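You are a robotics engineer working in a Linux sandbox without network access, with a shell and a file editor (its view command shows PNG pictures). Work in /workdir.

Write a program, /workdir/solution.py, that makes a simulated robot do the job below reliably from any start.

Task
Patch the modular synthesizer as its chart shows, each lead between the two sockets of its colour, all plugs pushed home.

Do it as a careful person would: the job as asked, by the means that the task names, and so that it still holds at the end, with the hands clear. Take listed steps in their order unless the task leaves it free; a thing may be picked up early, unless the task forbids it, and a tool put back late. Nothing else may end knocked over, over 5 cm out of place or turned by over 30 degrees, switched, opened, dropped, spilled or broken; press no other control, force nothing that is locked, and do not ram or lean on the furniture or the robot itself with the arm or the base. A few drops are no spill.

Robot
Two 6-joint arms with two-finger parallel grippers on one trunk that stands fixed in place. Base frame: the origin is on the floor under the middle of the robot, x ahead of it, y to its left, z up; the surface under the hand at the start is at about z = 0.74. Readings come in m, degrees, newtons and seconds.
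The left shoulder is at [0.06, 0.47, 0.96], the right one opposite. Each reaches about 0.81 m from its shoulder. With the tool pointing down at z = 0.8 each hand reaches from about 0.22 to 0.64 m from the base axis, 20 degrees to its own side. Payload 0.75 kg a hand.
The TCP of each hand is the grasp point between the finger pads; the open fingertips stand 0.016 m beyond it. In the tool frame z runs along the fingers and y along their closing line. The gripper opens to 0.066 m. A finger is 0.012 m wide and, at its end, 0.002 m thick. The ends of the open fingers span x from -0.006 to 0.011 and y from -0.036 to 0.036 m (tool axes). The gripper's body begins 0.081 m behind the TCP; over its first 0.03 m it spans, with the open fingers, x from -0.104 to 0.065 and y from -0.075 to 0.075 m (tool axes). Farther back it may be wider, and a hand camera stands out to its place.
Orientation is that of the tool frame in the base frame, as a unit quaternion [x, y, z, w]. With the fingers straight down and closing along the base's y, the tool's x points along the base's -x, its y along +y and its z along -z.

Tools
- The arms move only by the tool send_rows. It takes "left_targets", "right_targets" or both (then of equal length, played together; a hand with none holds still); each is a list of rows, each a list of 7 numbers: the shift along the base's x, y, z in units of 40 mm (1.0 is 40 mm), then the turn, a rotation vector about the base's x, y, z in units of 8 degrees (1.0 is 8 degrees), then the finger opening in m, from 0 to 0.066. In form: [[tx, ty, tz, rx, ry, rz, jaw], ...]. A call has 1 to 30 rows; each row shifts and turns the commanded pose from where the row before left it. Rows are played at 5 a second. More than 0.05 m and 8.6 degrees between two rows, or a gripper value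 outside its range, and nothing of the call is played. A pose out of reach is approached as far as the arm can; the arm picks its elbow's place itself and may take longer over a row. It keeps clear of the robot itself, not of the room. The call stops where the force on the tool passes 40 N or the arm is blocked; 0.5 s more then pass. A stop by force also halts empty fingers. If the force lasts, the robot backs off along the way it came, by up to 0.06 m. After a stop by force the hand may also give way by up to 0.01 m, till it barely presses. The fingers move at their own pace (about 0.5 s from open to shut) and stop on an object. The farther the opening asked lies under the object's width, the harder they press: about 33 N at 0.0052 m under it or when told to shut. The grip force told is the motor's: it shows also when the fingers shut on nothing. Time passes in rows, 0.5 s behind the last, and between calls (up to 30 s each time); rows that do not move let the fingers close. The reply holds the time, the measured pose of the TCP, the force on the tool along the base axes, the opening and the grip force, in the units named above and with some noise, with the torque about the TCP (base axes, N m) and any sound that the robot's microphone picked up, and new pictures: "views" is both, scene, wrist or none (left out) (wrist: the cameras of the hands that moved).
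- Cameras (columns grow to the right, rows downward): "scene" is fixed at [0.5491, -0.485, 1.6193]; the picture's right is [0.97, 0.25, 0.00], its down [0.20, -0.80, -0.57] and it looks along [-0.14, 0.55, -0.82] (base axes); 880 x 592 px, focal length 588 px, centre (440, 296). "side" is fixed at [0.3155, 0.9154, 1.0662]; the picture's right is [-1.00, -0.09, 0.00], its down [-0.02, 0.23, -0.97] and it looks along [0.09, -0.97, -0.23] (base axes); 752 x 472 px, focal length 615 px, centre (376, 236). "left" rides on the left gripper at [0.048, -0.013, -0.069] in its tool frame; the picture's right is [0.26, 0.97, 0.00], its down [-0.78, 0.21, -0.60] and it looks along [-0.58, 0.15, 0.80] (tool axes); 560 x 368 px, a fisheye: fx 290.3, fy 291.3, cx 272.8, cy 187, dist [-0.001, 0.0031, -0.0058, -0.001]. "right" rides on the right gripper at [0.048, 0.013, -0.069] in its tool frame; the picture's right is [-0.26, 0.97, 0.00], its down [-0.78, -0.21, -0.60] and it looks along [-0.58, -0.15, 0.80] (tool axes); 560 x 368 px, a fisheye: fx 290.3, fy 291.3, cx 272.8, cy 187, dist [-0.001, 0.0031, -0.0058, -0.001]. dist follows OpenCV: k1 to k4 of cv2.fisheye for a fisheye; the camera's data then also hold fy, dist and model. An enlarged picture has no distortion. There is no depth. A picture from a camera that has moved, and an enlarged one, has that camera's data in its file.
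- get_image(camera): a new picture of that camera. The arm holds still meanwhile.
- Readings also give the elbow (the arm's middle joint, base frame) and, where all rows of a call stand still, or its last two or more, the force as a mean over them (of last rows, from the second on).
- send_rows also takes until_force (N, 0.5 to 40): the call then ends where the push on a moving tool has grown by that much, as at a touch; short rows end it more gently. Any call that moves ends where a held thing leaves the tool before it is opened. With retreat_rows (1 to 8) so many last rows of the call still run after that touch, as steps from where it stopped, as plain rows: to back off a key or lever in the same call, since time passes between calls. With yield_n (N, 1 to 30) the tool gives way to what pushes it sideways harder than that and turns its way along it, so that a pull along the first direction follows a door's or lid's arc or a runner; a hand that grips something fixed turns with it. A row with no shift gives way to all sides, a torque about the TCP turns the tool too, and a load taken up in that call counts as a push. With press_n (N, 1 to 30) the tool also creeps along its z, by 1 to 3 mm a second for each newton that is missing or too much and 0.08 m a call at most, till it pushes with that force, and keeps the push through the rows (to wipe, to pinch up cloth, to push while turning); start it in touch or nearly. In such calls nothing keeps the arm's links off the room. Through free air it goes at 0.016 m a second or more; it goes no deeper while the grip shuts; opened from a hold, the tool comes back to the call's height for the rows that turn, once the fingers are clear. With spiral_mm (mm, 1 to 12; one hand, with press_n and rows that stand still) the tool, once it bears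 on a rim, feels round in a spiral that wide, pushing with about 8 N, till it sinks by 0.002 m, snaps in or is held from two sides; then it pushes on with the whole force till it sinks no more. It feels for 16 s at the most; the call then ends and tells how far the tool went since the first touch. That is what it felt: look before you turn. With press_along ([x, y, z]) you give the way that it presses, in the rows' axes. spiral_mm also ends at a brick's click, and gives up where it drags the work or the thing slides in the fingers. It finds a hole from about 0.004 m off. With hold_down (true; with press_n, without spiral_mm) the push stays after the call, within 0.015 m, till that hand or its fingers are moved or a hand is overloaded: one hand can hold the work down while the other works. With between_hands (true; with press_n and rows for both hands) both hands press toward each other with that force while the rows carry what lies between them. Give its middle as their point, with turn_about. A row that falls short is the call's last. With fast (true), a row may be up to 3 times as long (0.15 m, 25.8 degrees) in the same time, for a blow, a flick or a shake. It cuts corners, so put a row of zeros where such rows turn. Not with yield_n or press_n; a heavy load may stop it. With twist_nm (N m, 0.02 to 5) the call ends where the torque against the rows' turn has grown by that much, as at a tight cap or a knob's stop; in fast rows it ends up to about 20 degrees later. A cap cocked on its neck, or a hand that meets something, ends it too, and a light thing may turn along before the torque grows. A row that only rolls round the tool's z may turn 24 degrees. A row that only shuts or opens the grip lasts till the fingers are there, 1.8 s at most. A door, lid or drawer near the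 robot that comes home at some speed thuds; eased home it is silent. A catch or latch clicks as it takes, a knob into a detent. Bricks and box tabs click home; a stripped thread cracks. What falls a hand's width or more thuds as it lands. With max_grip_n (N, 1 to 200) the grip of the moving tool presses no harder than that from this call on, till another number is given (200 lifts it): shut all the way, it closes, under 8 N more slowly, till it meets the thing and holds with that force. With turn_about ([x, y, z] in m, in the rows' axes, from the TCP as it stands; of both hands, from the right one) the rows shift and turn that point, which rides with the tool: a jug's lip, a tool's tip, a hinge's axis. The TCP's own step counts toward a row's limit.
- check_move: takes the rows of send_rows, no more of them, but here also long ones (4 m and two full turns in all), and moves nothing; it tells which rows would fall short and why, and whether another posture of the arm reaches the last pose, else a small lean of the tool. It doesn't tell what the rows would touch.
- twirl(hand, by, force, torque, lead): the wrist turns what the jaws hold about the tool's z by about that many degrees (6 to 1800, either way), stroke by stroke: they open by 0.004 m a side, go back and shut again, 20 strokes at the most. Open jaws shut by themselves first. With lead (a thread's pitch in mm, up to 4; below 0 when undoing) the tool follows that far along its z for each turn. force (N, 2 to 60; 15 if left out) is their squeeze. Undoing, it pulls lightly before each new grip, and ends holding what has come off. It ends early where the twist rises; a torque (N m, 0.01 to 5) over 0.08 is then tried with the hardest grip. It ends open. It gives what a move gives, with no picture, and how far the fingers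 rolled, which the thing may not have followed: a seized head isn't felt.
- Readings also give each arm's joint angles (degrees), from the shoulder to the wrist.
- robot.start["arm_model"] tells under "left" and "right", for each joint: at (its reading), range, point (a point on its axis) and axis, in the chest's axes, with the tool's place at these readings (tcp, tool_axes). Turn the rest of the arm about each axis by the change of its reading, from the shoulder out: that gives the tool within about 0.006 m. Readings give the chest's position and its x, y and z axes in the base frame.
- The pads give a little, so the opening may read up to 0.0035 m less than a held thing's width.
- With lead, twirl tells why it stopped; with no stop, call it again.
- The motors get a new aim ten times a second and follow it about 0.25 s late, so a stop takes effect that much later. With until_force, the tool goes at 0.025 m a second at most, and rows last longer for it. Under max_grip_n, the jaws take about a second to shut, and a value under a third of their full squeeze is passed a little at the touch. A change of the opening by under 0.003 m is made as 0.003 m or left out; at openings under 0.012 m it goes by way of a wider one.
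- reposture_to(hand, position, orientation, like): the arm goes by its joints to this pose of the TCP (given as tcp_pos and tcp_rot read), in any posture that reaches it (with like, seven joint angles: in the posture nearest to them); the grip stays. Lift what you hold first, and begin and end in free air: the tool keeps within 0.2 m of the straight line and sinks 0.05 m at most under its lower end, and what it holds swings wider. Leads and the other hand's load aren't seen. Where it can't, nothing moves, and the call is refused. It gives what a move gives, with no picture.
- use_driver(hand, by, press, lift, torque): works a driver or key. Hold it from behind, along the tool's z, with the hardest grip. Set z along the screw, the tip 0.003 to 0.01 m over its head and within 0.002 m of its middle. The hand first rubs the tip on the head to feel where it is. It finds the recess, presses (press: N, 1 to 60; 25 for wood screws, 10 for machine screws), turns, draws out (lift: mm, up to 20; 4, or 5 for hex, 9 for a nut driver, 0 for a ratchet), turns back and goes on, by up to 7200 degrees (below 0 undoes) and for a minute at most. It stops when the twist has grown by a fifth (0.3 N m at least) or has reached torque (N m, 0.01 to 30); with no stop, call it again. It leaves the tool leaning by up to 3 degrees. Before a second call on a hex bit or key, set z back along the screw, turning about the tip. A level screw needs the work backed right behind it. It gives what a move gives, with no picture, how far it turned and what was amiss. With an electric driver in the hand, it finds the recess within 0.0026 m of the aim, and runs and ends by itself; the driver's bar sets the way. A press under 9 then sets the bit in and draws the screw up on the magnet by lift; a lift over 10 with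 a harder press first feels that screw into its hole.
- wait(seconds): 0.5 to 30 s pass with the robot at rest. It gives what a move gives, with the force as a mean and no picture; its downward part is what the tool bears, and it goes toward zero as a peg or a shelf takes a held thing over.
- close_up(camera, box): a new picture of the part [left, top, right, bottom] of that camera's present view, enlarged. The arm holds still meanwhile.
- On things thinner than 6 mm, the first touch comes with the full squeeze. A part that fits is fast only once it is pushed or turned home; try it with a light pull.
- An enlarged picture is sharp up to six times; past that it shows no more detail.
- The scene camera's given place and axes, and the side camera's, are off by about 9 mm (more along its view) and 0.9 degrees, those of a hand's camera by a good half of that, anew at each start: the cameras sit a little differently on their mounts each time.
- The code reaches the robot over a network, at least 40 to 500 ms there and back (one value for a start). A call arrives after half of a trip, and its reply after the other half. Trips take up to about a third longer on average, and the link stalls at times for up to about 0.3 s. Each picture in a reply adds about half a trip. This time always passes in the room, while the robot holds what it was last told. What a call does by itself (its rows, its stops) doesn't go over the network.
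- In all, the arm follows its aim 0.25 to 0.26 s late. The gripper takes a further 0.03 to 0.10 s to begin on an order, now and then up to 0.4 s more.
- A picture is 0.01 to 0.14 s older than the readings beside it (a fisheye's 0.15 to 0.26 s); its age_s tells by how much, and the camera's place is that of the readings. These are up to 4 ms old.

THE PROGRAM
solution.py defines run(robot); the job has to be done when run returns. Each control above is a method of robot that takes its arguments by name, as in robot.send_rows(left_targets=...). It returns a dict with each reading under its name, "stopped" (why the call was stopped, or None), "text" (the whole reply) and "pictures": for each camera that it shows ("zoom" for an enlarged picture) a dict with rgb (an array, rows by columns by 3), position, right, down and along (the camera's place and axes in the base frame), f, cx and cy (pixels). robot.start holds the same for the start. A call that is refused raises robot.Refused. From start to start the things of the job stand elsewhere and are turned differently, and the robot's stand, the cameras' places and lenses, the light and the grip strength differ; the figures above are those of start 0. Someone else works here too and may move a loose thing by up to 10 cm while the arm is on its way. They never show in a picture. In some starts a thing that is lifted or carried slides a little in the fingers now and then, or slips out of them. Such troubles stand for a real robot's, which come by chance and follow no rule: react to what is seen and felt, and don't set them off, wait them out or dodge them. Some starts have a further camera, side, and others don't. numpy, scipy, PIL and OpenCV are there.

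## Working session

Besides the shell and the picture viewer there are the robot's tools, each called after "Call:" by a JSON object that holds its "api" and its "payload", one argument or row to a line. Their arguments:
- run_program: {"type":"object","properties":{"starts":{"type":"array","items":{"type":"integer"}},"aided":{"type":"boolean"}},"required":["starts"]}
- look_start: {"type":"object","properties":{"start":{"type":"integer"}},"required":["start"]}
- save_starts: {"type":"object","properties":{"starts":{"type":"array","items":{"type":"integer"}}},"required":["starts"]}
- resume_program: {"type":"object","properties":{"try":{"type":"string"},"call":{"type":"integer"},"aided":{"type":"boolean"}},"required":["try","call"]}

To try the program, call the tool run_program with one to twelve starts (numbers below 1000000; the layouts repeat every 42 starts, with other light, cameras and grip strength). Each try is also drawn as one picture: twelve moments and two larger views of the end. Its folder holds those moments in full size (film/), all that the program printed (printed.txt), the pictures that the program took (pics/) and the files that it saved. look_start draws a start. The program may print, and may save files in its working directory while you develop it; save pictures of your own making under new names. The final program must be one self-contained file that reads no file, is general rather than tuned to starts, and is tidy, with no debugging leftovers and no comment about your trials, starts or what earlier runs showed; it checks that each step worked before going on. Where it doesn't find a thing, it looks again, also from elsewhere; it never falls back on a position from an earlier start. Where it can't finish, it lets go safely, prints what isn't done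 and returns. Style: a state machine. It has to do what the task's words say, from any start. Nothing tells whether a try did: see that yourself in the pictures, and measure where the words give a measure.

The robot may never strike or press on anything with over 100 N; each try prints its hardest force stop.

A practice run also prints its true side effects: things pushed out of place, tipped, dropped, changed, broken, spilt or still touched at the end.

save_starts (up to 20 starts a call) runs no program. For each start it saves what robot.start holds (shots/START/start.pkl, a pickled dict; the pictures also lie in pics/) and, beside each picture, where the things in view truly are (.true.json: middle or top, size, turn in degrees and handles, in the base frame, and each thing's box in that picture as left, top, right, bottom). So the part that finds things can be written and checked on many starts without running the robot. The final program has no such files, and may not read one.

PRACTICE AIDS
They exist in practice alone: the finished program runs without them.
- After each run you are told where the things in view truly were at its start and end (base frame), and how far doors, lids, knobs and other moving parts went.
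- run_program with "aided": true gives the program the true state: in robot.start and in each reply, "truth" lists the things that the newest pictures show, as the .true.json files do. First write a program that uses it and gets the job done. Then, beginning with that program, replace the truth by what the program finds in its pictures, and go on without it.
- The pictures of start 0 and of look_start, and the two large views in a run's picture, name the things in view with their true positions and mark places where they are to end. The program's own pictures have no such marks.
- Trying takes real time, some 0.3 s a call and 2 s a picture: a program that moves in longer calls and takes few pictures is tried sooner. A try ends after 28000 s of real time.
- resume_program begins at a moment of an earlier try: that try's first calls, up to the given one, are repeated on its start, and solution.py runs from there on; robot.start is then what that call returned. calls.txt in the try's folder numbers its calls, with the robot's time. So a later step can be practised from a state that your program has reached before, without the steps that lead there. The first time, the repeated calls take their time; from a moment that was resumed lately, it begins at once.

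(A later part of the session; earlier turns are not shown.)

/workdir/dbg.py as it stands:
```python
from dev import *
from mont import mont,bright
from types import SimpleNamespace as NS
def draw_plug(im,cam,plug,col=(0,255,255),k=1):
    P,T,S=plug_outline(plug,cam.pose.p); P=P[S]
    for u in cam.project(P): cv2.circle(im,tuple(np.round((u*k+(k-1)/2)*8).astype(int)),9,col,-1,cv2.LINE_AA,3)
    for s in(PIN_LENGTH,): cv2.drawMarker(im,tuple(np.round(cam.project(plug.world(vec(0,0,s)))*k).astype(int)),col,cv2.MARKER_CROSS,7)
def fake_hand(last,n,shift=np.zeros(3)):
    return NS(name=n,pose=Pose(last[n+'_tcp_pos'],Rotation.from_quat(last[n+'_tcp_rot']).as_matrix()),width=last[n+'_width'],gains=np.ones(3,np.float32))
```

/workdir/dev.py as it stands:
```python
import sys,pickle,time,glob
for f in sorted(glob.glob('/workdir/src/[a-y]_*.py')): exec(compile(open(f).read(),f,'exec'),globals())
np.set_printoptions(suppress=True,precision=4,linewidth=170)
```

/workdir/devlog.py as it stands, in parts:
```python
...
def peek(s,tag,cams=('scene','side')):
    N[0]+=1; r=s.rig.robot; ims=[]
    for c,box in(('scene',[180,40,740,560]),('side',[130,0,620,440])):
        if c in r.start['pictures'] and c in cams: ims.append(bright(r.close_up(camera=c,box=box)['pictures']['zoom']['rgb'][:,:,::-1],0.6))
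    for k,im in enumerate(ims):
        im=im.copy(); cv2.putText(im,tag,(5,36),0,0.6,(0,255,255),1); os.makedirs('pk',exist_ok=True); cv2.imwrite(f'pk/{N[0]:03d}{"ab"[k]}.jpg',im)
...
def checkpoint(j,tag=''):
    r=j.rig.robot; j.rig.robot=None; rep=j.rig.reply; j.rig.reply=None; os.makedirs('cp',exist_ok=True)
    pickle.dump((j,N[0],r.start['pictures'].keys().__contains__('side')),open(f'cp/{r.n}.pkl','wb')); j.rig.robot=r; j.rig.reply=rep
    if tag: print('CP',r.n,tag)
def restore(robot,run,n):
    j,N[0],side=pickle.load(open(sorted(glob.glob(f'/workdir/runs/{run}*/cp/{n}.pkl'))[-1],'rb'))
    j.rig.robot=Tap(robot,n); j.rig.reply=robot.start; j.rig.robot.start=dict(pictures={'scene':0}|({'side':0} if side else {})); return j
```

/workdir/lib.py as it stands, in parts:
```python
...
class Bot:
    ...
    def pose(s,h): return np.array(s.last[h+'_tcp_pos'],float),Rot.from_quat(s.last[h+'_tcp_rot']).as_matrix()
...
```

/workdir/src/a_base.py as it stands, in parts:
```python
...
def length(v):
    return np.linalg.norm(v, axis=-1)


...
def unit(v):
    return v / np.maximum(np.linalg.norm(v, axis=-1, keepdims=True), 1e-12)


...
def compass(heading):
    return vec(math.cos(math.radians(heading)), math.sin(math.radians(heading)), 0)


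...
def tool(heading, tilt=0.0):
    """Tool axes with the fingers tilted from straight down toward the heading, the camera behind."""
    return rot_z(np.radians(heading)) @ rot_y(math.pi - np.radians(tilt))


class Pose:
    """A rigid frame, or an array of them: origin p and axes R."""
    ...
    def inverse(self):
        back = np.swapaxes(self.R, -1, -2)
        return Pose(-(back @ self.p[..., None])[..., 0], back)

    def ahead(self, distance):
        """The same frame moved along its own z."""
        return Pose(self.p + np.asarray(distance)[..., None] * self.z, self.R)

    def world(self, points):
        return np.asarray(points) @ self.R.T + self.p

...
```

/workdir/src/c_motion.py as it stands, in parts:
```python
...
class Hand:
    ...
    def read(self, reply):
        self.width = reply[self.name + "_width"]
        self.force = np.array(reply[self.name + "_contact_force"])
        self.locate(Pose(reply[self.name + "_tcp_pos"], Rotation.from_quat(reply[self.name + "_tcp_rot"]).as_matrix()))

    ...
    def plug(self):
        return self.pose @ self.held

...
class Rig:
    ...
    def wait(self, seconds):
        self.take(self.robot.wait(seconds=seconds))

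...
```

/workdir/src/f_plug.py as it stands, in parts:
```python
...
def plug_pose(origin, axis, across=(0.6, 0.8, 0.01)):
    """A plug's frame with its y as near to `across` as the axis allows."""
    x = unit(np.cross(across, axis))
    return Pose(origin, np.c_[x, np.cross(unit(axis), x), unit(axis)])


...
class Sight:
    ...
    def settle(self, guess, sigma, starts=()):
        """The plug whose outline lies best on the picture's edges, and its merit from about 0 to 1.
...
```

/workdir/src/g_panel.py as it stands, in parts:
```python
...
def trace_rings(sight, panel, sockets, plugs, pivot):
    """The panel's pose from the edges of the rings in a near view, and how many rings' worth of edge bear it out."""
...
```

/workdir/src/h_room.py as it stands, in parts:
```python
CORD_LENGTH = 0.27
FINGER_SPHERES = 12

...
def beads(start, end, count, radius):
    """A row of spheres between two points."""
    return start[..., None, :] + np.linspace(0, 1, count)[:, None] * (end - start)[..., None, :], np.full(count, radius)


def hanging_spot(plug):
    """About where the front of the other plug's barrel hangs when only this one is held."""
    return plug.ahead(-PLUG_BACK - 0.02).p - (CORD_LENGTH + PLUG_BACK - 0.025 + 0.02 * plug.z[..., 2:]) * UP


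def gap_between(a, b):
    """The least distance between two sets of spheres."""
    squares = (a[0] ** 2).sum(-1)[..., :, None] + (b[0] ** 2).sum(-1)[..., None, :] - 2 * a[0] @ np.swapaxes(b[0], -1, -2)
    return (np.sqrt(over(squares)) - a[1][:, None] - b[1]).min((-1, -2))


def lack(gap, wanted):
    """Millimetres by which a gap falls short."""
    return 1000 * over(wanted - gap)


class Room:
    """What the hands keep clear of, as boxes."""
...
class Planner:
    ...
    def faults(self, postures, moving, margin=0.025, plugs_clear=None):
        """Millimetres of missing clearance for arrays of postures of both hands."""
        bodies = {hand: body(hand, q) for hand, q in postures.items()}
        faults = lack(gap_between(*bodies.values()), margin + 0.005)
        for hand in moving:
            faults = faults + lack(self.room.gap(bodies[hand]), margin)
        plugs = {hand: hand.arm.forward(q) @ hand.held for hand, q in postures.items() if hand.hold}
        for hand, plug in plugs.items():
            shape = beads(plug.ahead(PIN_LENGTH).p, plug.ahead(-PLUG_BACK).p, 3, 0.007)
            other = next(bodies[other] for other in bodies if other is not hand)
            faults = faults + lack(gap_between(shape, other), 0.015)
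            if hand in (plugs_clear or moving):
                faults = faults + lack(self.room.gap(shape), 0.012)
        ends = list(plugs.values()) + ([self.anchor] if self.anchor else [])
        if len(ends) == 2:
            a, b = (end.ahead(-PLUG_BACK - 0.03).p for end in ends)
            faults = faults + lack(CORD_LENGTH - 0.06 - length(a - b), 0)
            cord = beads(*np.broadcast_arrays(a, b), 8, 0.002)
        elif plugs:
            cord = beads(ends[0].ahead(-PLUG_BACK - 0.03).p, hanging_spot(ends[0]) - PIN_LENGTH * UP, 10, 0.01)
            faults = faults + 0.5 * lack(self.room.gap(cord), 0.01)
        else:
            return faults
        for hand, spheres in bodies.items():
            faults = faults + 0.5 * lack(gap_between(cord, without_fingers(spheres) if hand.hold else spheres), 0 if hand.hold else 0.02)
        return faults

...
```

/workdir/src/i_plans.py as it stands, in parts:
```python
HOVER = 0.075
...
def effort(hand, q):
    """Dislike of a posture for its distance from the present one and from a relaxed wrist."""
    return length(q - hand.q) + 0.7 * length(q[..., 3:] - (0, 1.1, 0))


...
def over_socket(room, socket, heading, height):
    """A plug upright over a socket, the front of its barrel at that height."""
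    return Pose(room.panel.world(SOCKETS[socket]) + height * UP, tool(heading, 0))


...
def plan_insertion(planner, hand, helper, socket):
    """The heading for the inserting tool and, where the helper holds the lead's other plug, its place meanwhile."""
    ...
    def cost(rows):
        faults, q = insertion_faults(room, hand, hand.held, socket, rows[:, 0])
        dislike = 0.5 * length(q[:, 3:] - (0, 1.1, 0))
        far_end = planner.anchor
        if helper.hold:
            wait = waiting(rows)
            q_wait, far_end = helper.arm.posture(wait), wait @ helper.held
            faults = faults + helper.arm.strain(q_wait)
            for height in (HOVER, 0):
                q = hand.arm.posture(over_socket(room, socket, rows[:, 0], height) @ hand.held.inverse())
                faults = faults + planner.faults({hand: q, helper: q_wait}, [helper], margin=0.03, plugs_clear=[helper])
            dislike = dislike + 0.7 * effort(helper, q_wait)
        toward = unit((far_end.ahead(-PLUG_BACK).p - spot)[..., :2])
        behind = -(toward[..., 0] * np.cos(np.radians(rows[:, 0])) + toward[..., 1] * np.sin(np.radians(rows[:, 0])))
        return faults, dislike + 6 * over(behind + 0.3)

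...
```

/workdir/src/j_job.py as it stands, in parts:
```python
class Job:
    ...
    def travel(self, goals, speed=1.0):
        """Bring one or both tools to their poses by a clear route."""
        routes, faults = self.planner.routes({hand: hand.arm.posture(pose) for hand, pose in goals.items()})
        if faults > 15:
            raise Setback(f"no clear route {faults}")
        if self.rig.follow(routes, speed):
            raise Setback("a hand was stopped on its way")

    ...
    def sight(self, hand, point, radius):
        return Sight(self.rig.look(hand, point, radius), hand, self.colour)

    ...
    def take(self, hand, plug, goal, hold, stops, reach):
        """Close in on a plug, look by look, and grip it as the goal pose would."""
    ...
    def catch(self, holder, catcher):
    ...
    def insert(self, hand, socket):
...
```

```bash
cd /workdir && python3 - <<'E'
p='src/h_room.py'; s=open(p).read()
s=s.replace("CORD_LENGTH = 0.27\n","CORD_LENGTH, CORD_BEND = 0.25, 0.027\n")
a=s.index("def hanging_spot("); b=s.index("def gap_between(")
s=s[:a]+'''def hanging_spot(plug):
    """About where the front of the other plug's barrel hangs when only this one is held."""
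    half_bend = np.arccos(np.clip(plug.z[..., 2:], -1, 1)) / 2
    drop = CORD_LENGTH + PLUG_BACK - 2 * CORD_BEND * (1 - np.cos(half_bend))
    return plug.ahead(-PLUG_BACK).p - 2 * CORD_BEND * np.sin(half_bend) * unit(plug.z * (1, 1, 0)) - drop * UP


def cord_end(plug):
    """The point behind a plug from which its cord can go any way."""
    return plug.ahead(-PLUG_BACK - CORD_BEND).p


def cord_slack(one, another):
    return CORD_LENGTH - 2 * CORD_BEND - length(cord_end(one) - cord_end(another))


'''+s[b:]
s=s.replace('''            a, b = (end.ahead(-PLUG_BACK - 0.03).p for end in ends)
            faults = faults + lack(CORD_LENGTH - 0.06 - length(a - b), 0)
            cord = beads(*np.broadcast_arrays(a, b), 8, 0.002)''','''            slack = cord_slack(*ends)
            faults = faults + lack(slack, 0.012) + (0.2 * lack(-slack, -0.06) if len(plugs) == 2 else 0)
            cord = beads(*np.broadcast_arrays(*map(cord_end, ends)), 8, 0.002)''')
s=s.replace("beads(ends[0].ahead(-PLUG_BACK - 0.03).p, hanging_spot","beads(cord_end(ends[0]), hanging_spot")
open(p,'w').write(s)
p='src/i_plans.py'; s=open(p).read()
s=s.replace("            dislike = dislike + 0.7 * effort(helper, q_wait)\n","            dislike = dislike + 0.7 * effort(helper, q_wait) + 0.05 * lack(cord_end(far_end)[:, 2], PANEL_Z + 0.14)\n")
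open(p,'w').write(s)
E
cat > solution.py <<'E'
import sys
sys.path.insert(0,'/workdir')
from devlog import *
def run(robot):
    j=restore(robot,'012',66); L,R=j.hands
    j.catch(R,L); j.rig.wait(0.5); checkpoint(j,'caught')
    socket=(2,0); hand=R; helper=L
    heading, waiting, faults = plan_insertion(j.planner, hand, helper, socket); print(heading,faults,waiting.p,cord_slack(waiting@L.held,over_socket(j.room,socket,0,0)))
    goals = {hand: over_socket(j.room, socket, heading, HOVER) @ hand.held.inverse(), helper: waiting}
    j.travel(goals, 0.8); j.heading=heading; j.rig.wait(0.5); checkpoint(j,'hover'); j.peek('hover')
    state=j.state=dict(panel=j.room.panel)
    def look(tag):
        s=j.sight(hand,hand.plug.p,0.055); pl=hand.plug
        pl,share=s.settle(pl,vec(0.001,0.0005,0.001,1,3))
        h=hand.pose.inverse()@pl; hand.held=plug_pose(h.p,h.z,(0,1,0))
        panel,n=trace_rings(s,state['panel'],list(SOCKETS),[pl],pl.ahead(PIN_LENGTH).p); state['panel']=panel
        tip=(pl.ahead(PIN_LENGTH).p-panel.world(SOCKETS[socket]))
        print(s.n,tag,'tip',(tip@rot_z(np.radians(heading))*1e3).round(1),'ax',np.degrees(pl.z@rot_z(np.radians(heading)))[:2].round(1),'held',(h.p*1e3).round(1),round(np.degrees(np.arctan2(h.z[0],h.z[2])),1),round(share,2),'n',round(n,1),'F',(hand.force@rot_z(np.radians(heading))).round(1))
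        return tip
    def goto(height,ahead=0,speed=1):
        spot=state['panel'].world(SOCKETS[socket])+ahead*compass(heading)
        j.rig.go(hand,Pose(spot+(height+PIN_LENGTH)*UP,tool(heading,0))@hand.held.inverse(),speed)
    def raw(*shifts):
        j.rig.take(j.rig.robot.send_rows(right_targets=[[*(s/0.04),0,0,0,0] for s in shifts]+[[0]*7]*2))
    goto(0.022); look('hover'); goto(0.012,0,0.5); tip=look('hover'); checkpoint(j,'near')
    for k in range(5):
        raw(-tip*(1,1,0),*[(0.004-tip[2])/2*UP]*2); tip=look('aim')
        raw(-0.7*tip*(1,1,0),*[(-0.005-tip[2])/3*UP]*3); tip=look('peck')
        if tip[2]<-0.002: break
        raw(0.015*UP,0.01*UP,0*UP,-0.006*UP,-0.006*UP); tip=look('up')
    j.rig.wait(0.5); checkpoint(j,'pecked')
E
```

```text
(no output)
```

Call:
{"api": "resume_program", "payload": {
  "try": "012_start0",
  "call": 66
}}

```text
start 0: the program ran to its end; ended at 173 s after 53 calls; force stops 0; side effects: sy purple b is still touched; sy purple a is still touched; picture: runs/017_start0/film.png
truly, at the start (base frame, m): red synthesizer lead middle [0.281, 0.341, 0.743]; red synthesizer plug middle [0.272, 0.24, 0.747], turned 42.0 degrees; red synthesizer plug middle [0.312, 0.244, 0.747], turned 159.0 degrees; yellow synthesizer lead middle [0.265, -0.291, 0.743]; yellow synthesizer plug middle [0.253, -0.19, 0.747], turned 121.0 degrees; yellow synthesizer plug middle [0.293, -0.193, 0.747], turned 51.0 degrees; blue synthesizer lead middle [0.392, 0.373, 0.743]; blue synthesizer plug middle [0.359, 0.276, 0.747], turned 27.0 degrees; blue synthesizer plug middle [0.398, 0.271, 0.747], turned 144.0 degrees; white synthesizer lead middle [0.434, -0.294, 0.743]; white synthesizer plug middle [0.406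, -0.196, 0.747], turned 131.0 degrees; white synthesizer plug middle [0.446, -0.193, 0.747], turned 60.0 degrees; purple synthesizer lead middle [0.454, 0.357, 0.743]; purple synthesizer plug middle [0.446, 0.255, 0.747], turned 42.0 degrees; purple synthesizer plug middle [0.486, 0.26, 0.747], turned 159.0 degrees; orange synthesizer lead middle [0.517, -0.295, 0.743]
truly, at the end (base frame, m): red synthesizer lead middle [0.281, 0.341, 0.743]; red synthesizer plug middle [0.272, 0.24, 0.747], turned 42.0 degrees; red synthesizer plug middle [0.312, 0.244, 0.747], turned 159.0 degrees; yellow synthesizer lead middle [0.265, -0.291, 0.743]; yellow synthesizer plug middle [0.253, -0.19, 0.747], turned 121.0 degrees; yellow synthesizer plug middle [0.293, -0.193, 0.747], turned 51.0 degrees; blue synthesizer lead middle [0.392, 0.373, 0.743]; blue synthesizer plug middle [0.359, 0.276, 0.747], turned 27.0 degrees; blue synthesizer plug middle [0.398, 0.271, 0.747], turned 144.0 degrees; white synthesizer lead middle [0.434, -0.294, 0.743]; white synthesizer plug middle [0.406, -0.196, 0.747], turned 131.0 degrees; white synthesizer plug middle [0.446, -0.193, 0.747], turned 60.0 degrees; purple synthesizer lead middle [0.522, 0.043, 0.948]; purple synthesizer plug middle [0.523, 0.154, 0.932], turned 68.0 degrees; purple synthesizer plug middle [0.446, 0.017, 0.855], turned 162.0 degrees; orange synthesizer lead middle [0.517, -0.295, 0.743]
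catch 0.0 [-0.    0.03  0.06] [ 0.287 -0.143  0.92 ] [  54.   53.   64.   86.   61. -112.]
  hanging off by [ 1. 19. -7.] [-0.09  0.04 -0.99]
  take 0.04 [  1.   -2.1 -36.5] 0.4
  take 0 [ 1.9 -1.1  0.7] 0.2
  width 0.0047
  held left [-15.7   0.2   0.9] [76.7  1.6] 0.07 0.0
CP 79 caught
51.86732393749655 0.0 [0.5241 0.1683 0.9206] 0.01821466861478857
CP 82 hover
19 hover tip [ 1.7  5.  18.6] ax [-1.2 -0.6] held [11.4  0.1 22.9] 26.2 0.69 n 3.6 F [ 2.3 -0.5  3.5]
20 hover tip [ 0.3 -0.7 11.4] ax [-0.3 -0. ] held [11.4  0.1 22.7] 26.3 0.73 n 3.4 F [21.6  1.3 -1.9]
CP 88 near
21 aim tip [1.7 0.2 9.6] ax [0.3 0.2] held [11.4  0.1 22.6] 26.3 0.7 n 3.3 F [16.2  1.  -2.1]
22 peck tip [ 0.3 -0.2  0.2] ax [0.9 0.2] held [11.5  0.1 22.7] 26.2 0.67 n 2.7 F [12.5 -0.2  2.4]
23 up tip [ 0.6 -0.2 11.4] ax [0.9 0.2] held [11.4  0.1 22.6] 26.0 0.7 n 3.5 F [13.3  0.  -0.1]
24 aim tip [-0.3 -0.2  6.6] ax [1.  0.1] held [11.5  0.1 22.5] 26.1 0.7 n 3.2 F [10.1  0.1  0.4]
25 peck tip [ 1.8 -0.2  3.2] ax [1.9 0.1] held [11.5  0.1 22.7] 26.0 0.68 n 3.1 F [2.5 0.3 3.4]
26 up tip [-0.5 -0.3  6.8] ax [1.  0.1] held [11.5  0.1 22.6] 26.1 0.71 n 3.2 F [11.7 -0.1  0.3]
27 aim tip [ 0.1 -0.3  7.2] ax [1.5 0. ] held [11.5  0.1 22.4] 25.7 0.69 n 3.2 F [ 1.6  0.2 -0.1]
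28 peck tip [ 1.6 -0.2  1.6] ax [2.  0.1] held [11.6  0.1 22.5] 25.9 0.69 n 3.0 F [-1.8 -0.8  4.2]
29 up tip [ 0.8 -0.3  6.8] ax [ 1.4 -0. ] held [11.6  0.1 22.4] 25.8 0.7 n 3.2 F [9.3 0.4 1. ]
30 aim tip [-0.3 -0.3  3.3] ax [1.3 0. ] held [11.6  0.1 22.5] 25.9 0.67 n 3.1 F [ 9.5 -0.7  0.9]
31 peck tip [ 1.5 -0.2  1.8] ax [1.8 0.1] held [11.5  0.1 22.6] 26.0 0.69 n 3.0 F [2.6 0.1 4.2]
32 up tip [ 0.5 -0.4  6.9] ax [ 1.6 -0.1] held [11.4  0.1 22.4] 25.5 0.7 n 3.2 F [12.3  0.   0.7]
33 aim tip [-0.7 -0.3  3.8] ax [ 1.1 -0. ] held [11.5  0.1 22.5] 25.9 0.68 n 3.1 F [10.5 -0.1 -0.2]
34 peck tip [ 1.8 -0.1  3.3] ax [1.9 0. ] held [11.5  0.1 22.5] 26.0 0.67 n 3.1 F [ 3.2 -0.4  2.9]
35 up tip [-1.2  0.1  5.7] ax [ 0.8 -0. ] held [11.6  0.1 22.5] 26.0 0.69 n 3.2 F [14.1 -0.8  0.2]
CP 119 pecked
```

```bash
cd /workdir && cat > exp.py <<'E'
from devlog import *
class X:
    def __init__(x,j,socket,hand=None):
        x.j=j; x.hand=hand or j.hands[1]; x.socket=socket; x.heading=j.heading
        if not hasattr(j,'state'): j.state=dict(panel=j.room.panel)
    def look(x,tag,sig=(0.001,0.0005,0.002,1,4)):
        j,hand,state,heading=x.j,x.hand,x.j.state,x.heading
        s=j.sight(hand,hand.plug.p,0.055); pl=hand.plug
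        pl,share=s.settle(pl,vec(*sig))
        h=hand.pose.inverse()@pl; hand.held=plug_pose(h.p,h.z,(0,1,0))
        panel,n=trace_rings(s,state['panel'],list(SOCKETS),[pl],pl.ahead(PIN_LENGTH).p); state['panel']=panel
        tip=(pl.ahead(PIN_LENGTH).p-panel.world(SOCKETS[x.socket]))
        print(s.n,tag,'tip',(tip@rot_z(np.radians(heading))*1e3).round(1),'ax',np.degrees(pl.z@rot_z(np.radians(heading)))[:2].round(1),'held',(h.p*1e3).round(1),round(np.degrees(np.arctan2(h.z[0],h.z[2])),1),round(share,2),'n',round(n,1),'F',(hand.force@rot_z(np.radians(heading))).round(1),hand.width)
        return tip
    def goto(x,height,ahead=0,speed=1,side=0):
        spot=x.j.state['panel'].world(SOCKETS[x.socket])+ahead*compass(x.heading)+side*compass(x.heading+90)
        x.j.rig.go(x.hand,Pose(spot+(height+PIN_LENGTH)*UP,tool(x.heading,0))@x.hand.held.inverse(),speed)
    def raw(x,*shifts,still=2,**k):
        r=x.j.rig.robot.send_rows(**{x.hand.name+'_targets':[[*(s/0.04),0,0,0,x.hand.jaw] for s in shifts]+[[0]*6+[x.hand.jaw]]*still},**k); x.j.rig.take(r)
        t=r['text'].split('clock')[0].strip()
        if t or r['stopped']: print('   >',t[:400],'|',r['clock'],[(k,v) for k,v in r.items() if not k.startswith(('left','right','chest')) and k not in('text','pictures','clock')])
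E
cat > solution.py <<'E'
import sys
sys.path.insert(0,'/workdir')
from exp import *
def run(robot):
    j=restore(robot,'017',119); x=X(j,(2,0))
    x.raw(still=10,press_n=15,press_along=[0,0,-1],spiral_mm=3); x.look('spiral'); checkpoint(j,'sp')
    x.raw(still=10,press_n=22,press_along=[0,0,-1],yield_n=2); x.look('press'); j.peek('a')
E
```

```text
(no output)
```

Call:
{"api": "resume_program", "payload": {
  "try": "017_start0",
  "call": 119
}}

```text
start 0: the program ran to its end; ended at 181 s after 6 calls; force stops 0; side effects: sy purple b is still touched; sy purple a is still touched; picture: runs/018_start0/film.png
truly, at the start (base frame, m): red synthesizer lead middle [0.281, 0.341, 0.743]; red synthesizer plug middle [0.272, 0.24, 0.747], turned 42.0 degrees; red synthesizer plug middle [0.312, 0.244, 0.747], turned 159.0 degrees; yellow synthesizer lead middle [0.265, -0.291, 0.743]; yellow synthesizer plug middle [0.253, -0.19, 0.747], turned 121.0 degrees; yellow synthesizer plug middle [0.293, -0.193, 0.747], turned 51.0 degrees; blue synthesizer lead middle [0.392, 0.373, 0.743]; blue synthesizer plug middle [0.359, 0.276, 0.747], turned 27.0 degrees; blue synthesizer plug middle [0.398, 0.271, 0.747], turned 144.0 degrees; white synthesizer lead middle [0.434, -0.294, 0.743]; white synthesizer plug middle [0.406, -0.196, 0.747], turned 131.0 degrees; white synthesizer plug middle [0.446, -0.193, 0.747], turned 60.0 degrees; purple synthesizer lead middle [0.454, 0.357, 0.743]; purple synthesizer plug middle [0.446, 0.255, 0.747], turned 42.0 degrees; purple synthesizer plug middle [0.486, 0.26, 0.747], turned 159.0 degrees; orange synthesizer lead middle [0.517, -0.295, 0.743]
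truly, at the end (base frame, m): red synthesizer lead middle [0.281, 0.341, 0.743]; red synthesizer plug middle [0.272, 0.24, 0.747], turned 42.0 degrees; red synthesizer plug middle [0.312, 0.244, 0.747], turned 159.0 degrees; yellow synthesizer lead middle [0.265, -0.291, 0.743]; yellow synthesizer plug middle [0.253, -0.19, 0.747], turned 121.0 degrees; yellow synthesizer plug middle [0.293, -0.193, 0.747], turned 51.0 degrees; blue synthesizer lead middle [0.392, 0.373, 0.743]; blue synthesizer plug middle [0.359, 0.276, 0.747], turned 27.0 degrees; blue synthesizer plug middle [0.398, 0.271, 0.747], turned 144.0 degrees; white synthesizer lead middle [0.434, -0.294, 0.743]; white synthesizer plug middle [0.406, -0.196, 0.747], turned 131.0 degrees; white synthesizer plug middle [0.446, -0.193, 0.747], turned 60.0 degrees; purple synthesizer lead middle [0.522, 0.044, 0.934]; purple synthesizer plug middle [0.522, 0.154, 0.932], turned 68.0 degrees; purple synthesizer plug middle [0.447, 0.018, 0.832], turned 166.0 degrees; orange synthesizer lead middle [0.517, -0.295, 0.743]
   >  | 178.0 [('stopped', 'stopped in row 10 (right hand): it sank and bears again, or is held from two sides; the commanded pose is now the measured one'), ('the right tool went since the first touch', [-0.0011, -0.0016, -0.0191]), ('stopped in row 10 (right hand)', 'it sank and bears again, or is held from two sides; the commanded pose is now the measured one')]
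36 spiral tip [ -1.3   0.  -18.2] ax [-1.2 -0.2] held [12.3  0.  22. ] 30.7 0.49 n 2.0 F [-7.7  0.1  0.3] 0.0125
CP 121 sp
37 press tip [ -1.4   0.1 -19.5] ax [-4.3  0.4] held [13.2 -0.2 19.8] 35.3 0.48 n 2.0 F [-6.9  0.4 21.1] 0.0125
```

```bash
cd /workdir && ls && wc -l src/*.py && cat solution.py
```

```text
__pycache__
dbg.py
dev.py
devlog.py
exp.py
lib.py
mont.py
ov.py
pics
runs
shots
solution.py
src
src_old
start0
t1.py
t10.py
t11.py
t12.py
t13.py
t14.py
t15.py
t16.py
t2.py
t3.py
t4.py
t5.py
t6.py
t7.py
t8.py
t9.py
v
vis.py
  177 src/a_base.py
   43 src/b_arm.py
  162 src/c_motion.py
  101 src/e_sight.py
  198 src/f_plug.py
  129 src/g_panel.py
  168 src/h_room.py
  154 src/i_plans.py
  179 src/j_job.py
 1311 total
import sys
sys.path.insert(0,'/workdir')
from exp import *
def run(robot):
    j=restore(robot,'017',119); x=X(j,(2,0))
    x.raw(still=10,press_n=15,press_along=[0,0,-1],spiral_mm=3); x.look('spiral'); checkpoint(j,'sp')
    x.raw(still=10,press_n=22,press_along=[0,0,-1],yield_n=2); x.look('press'); j.peek('a')
```

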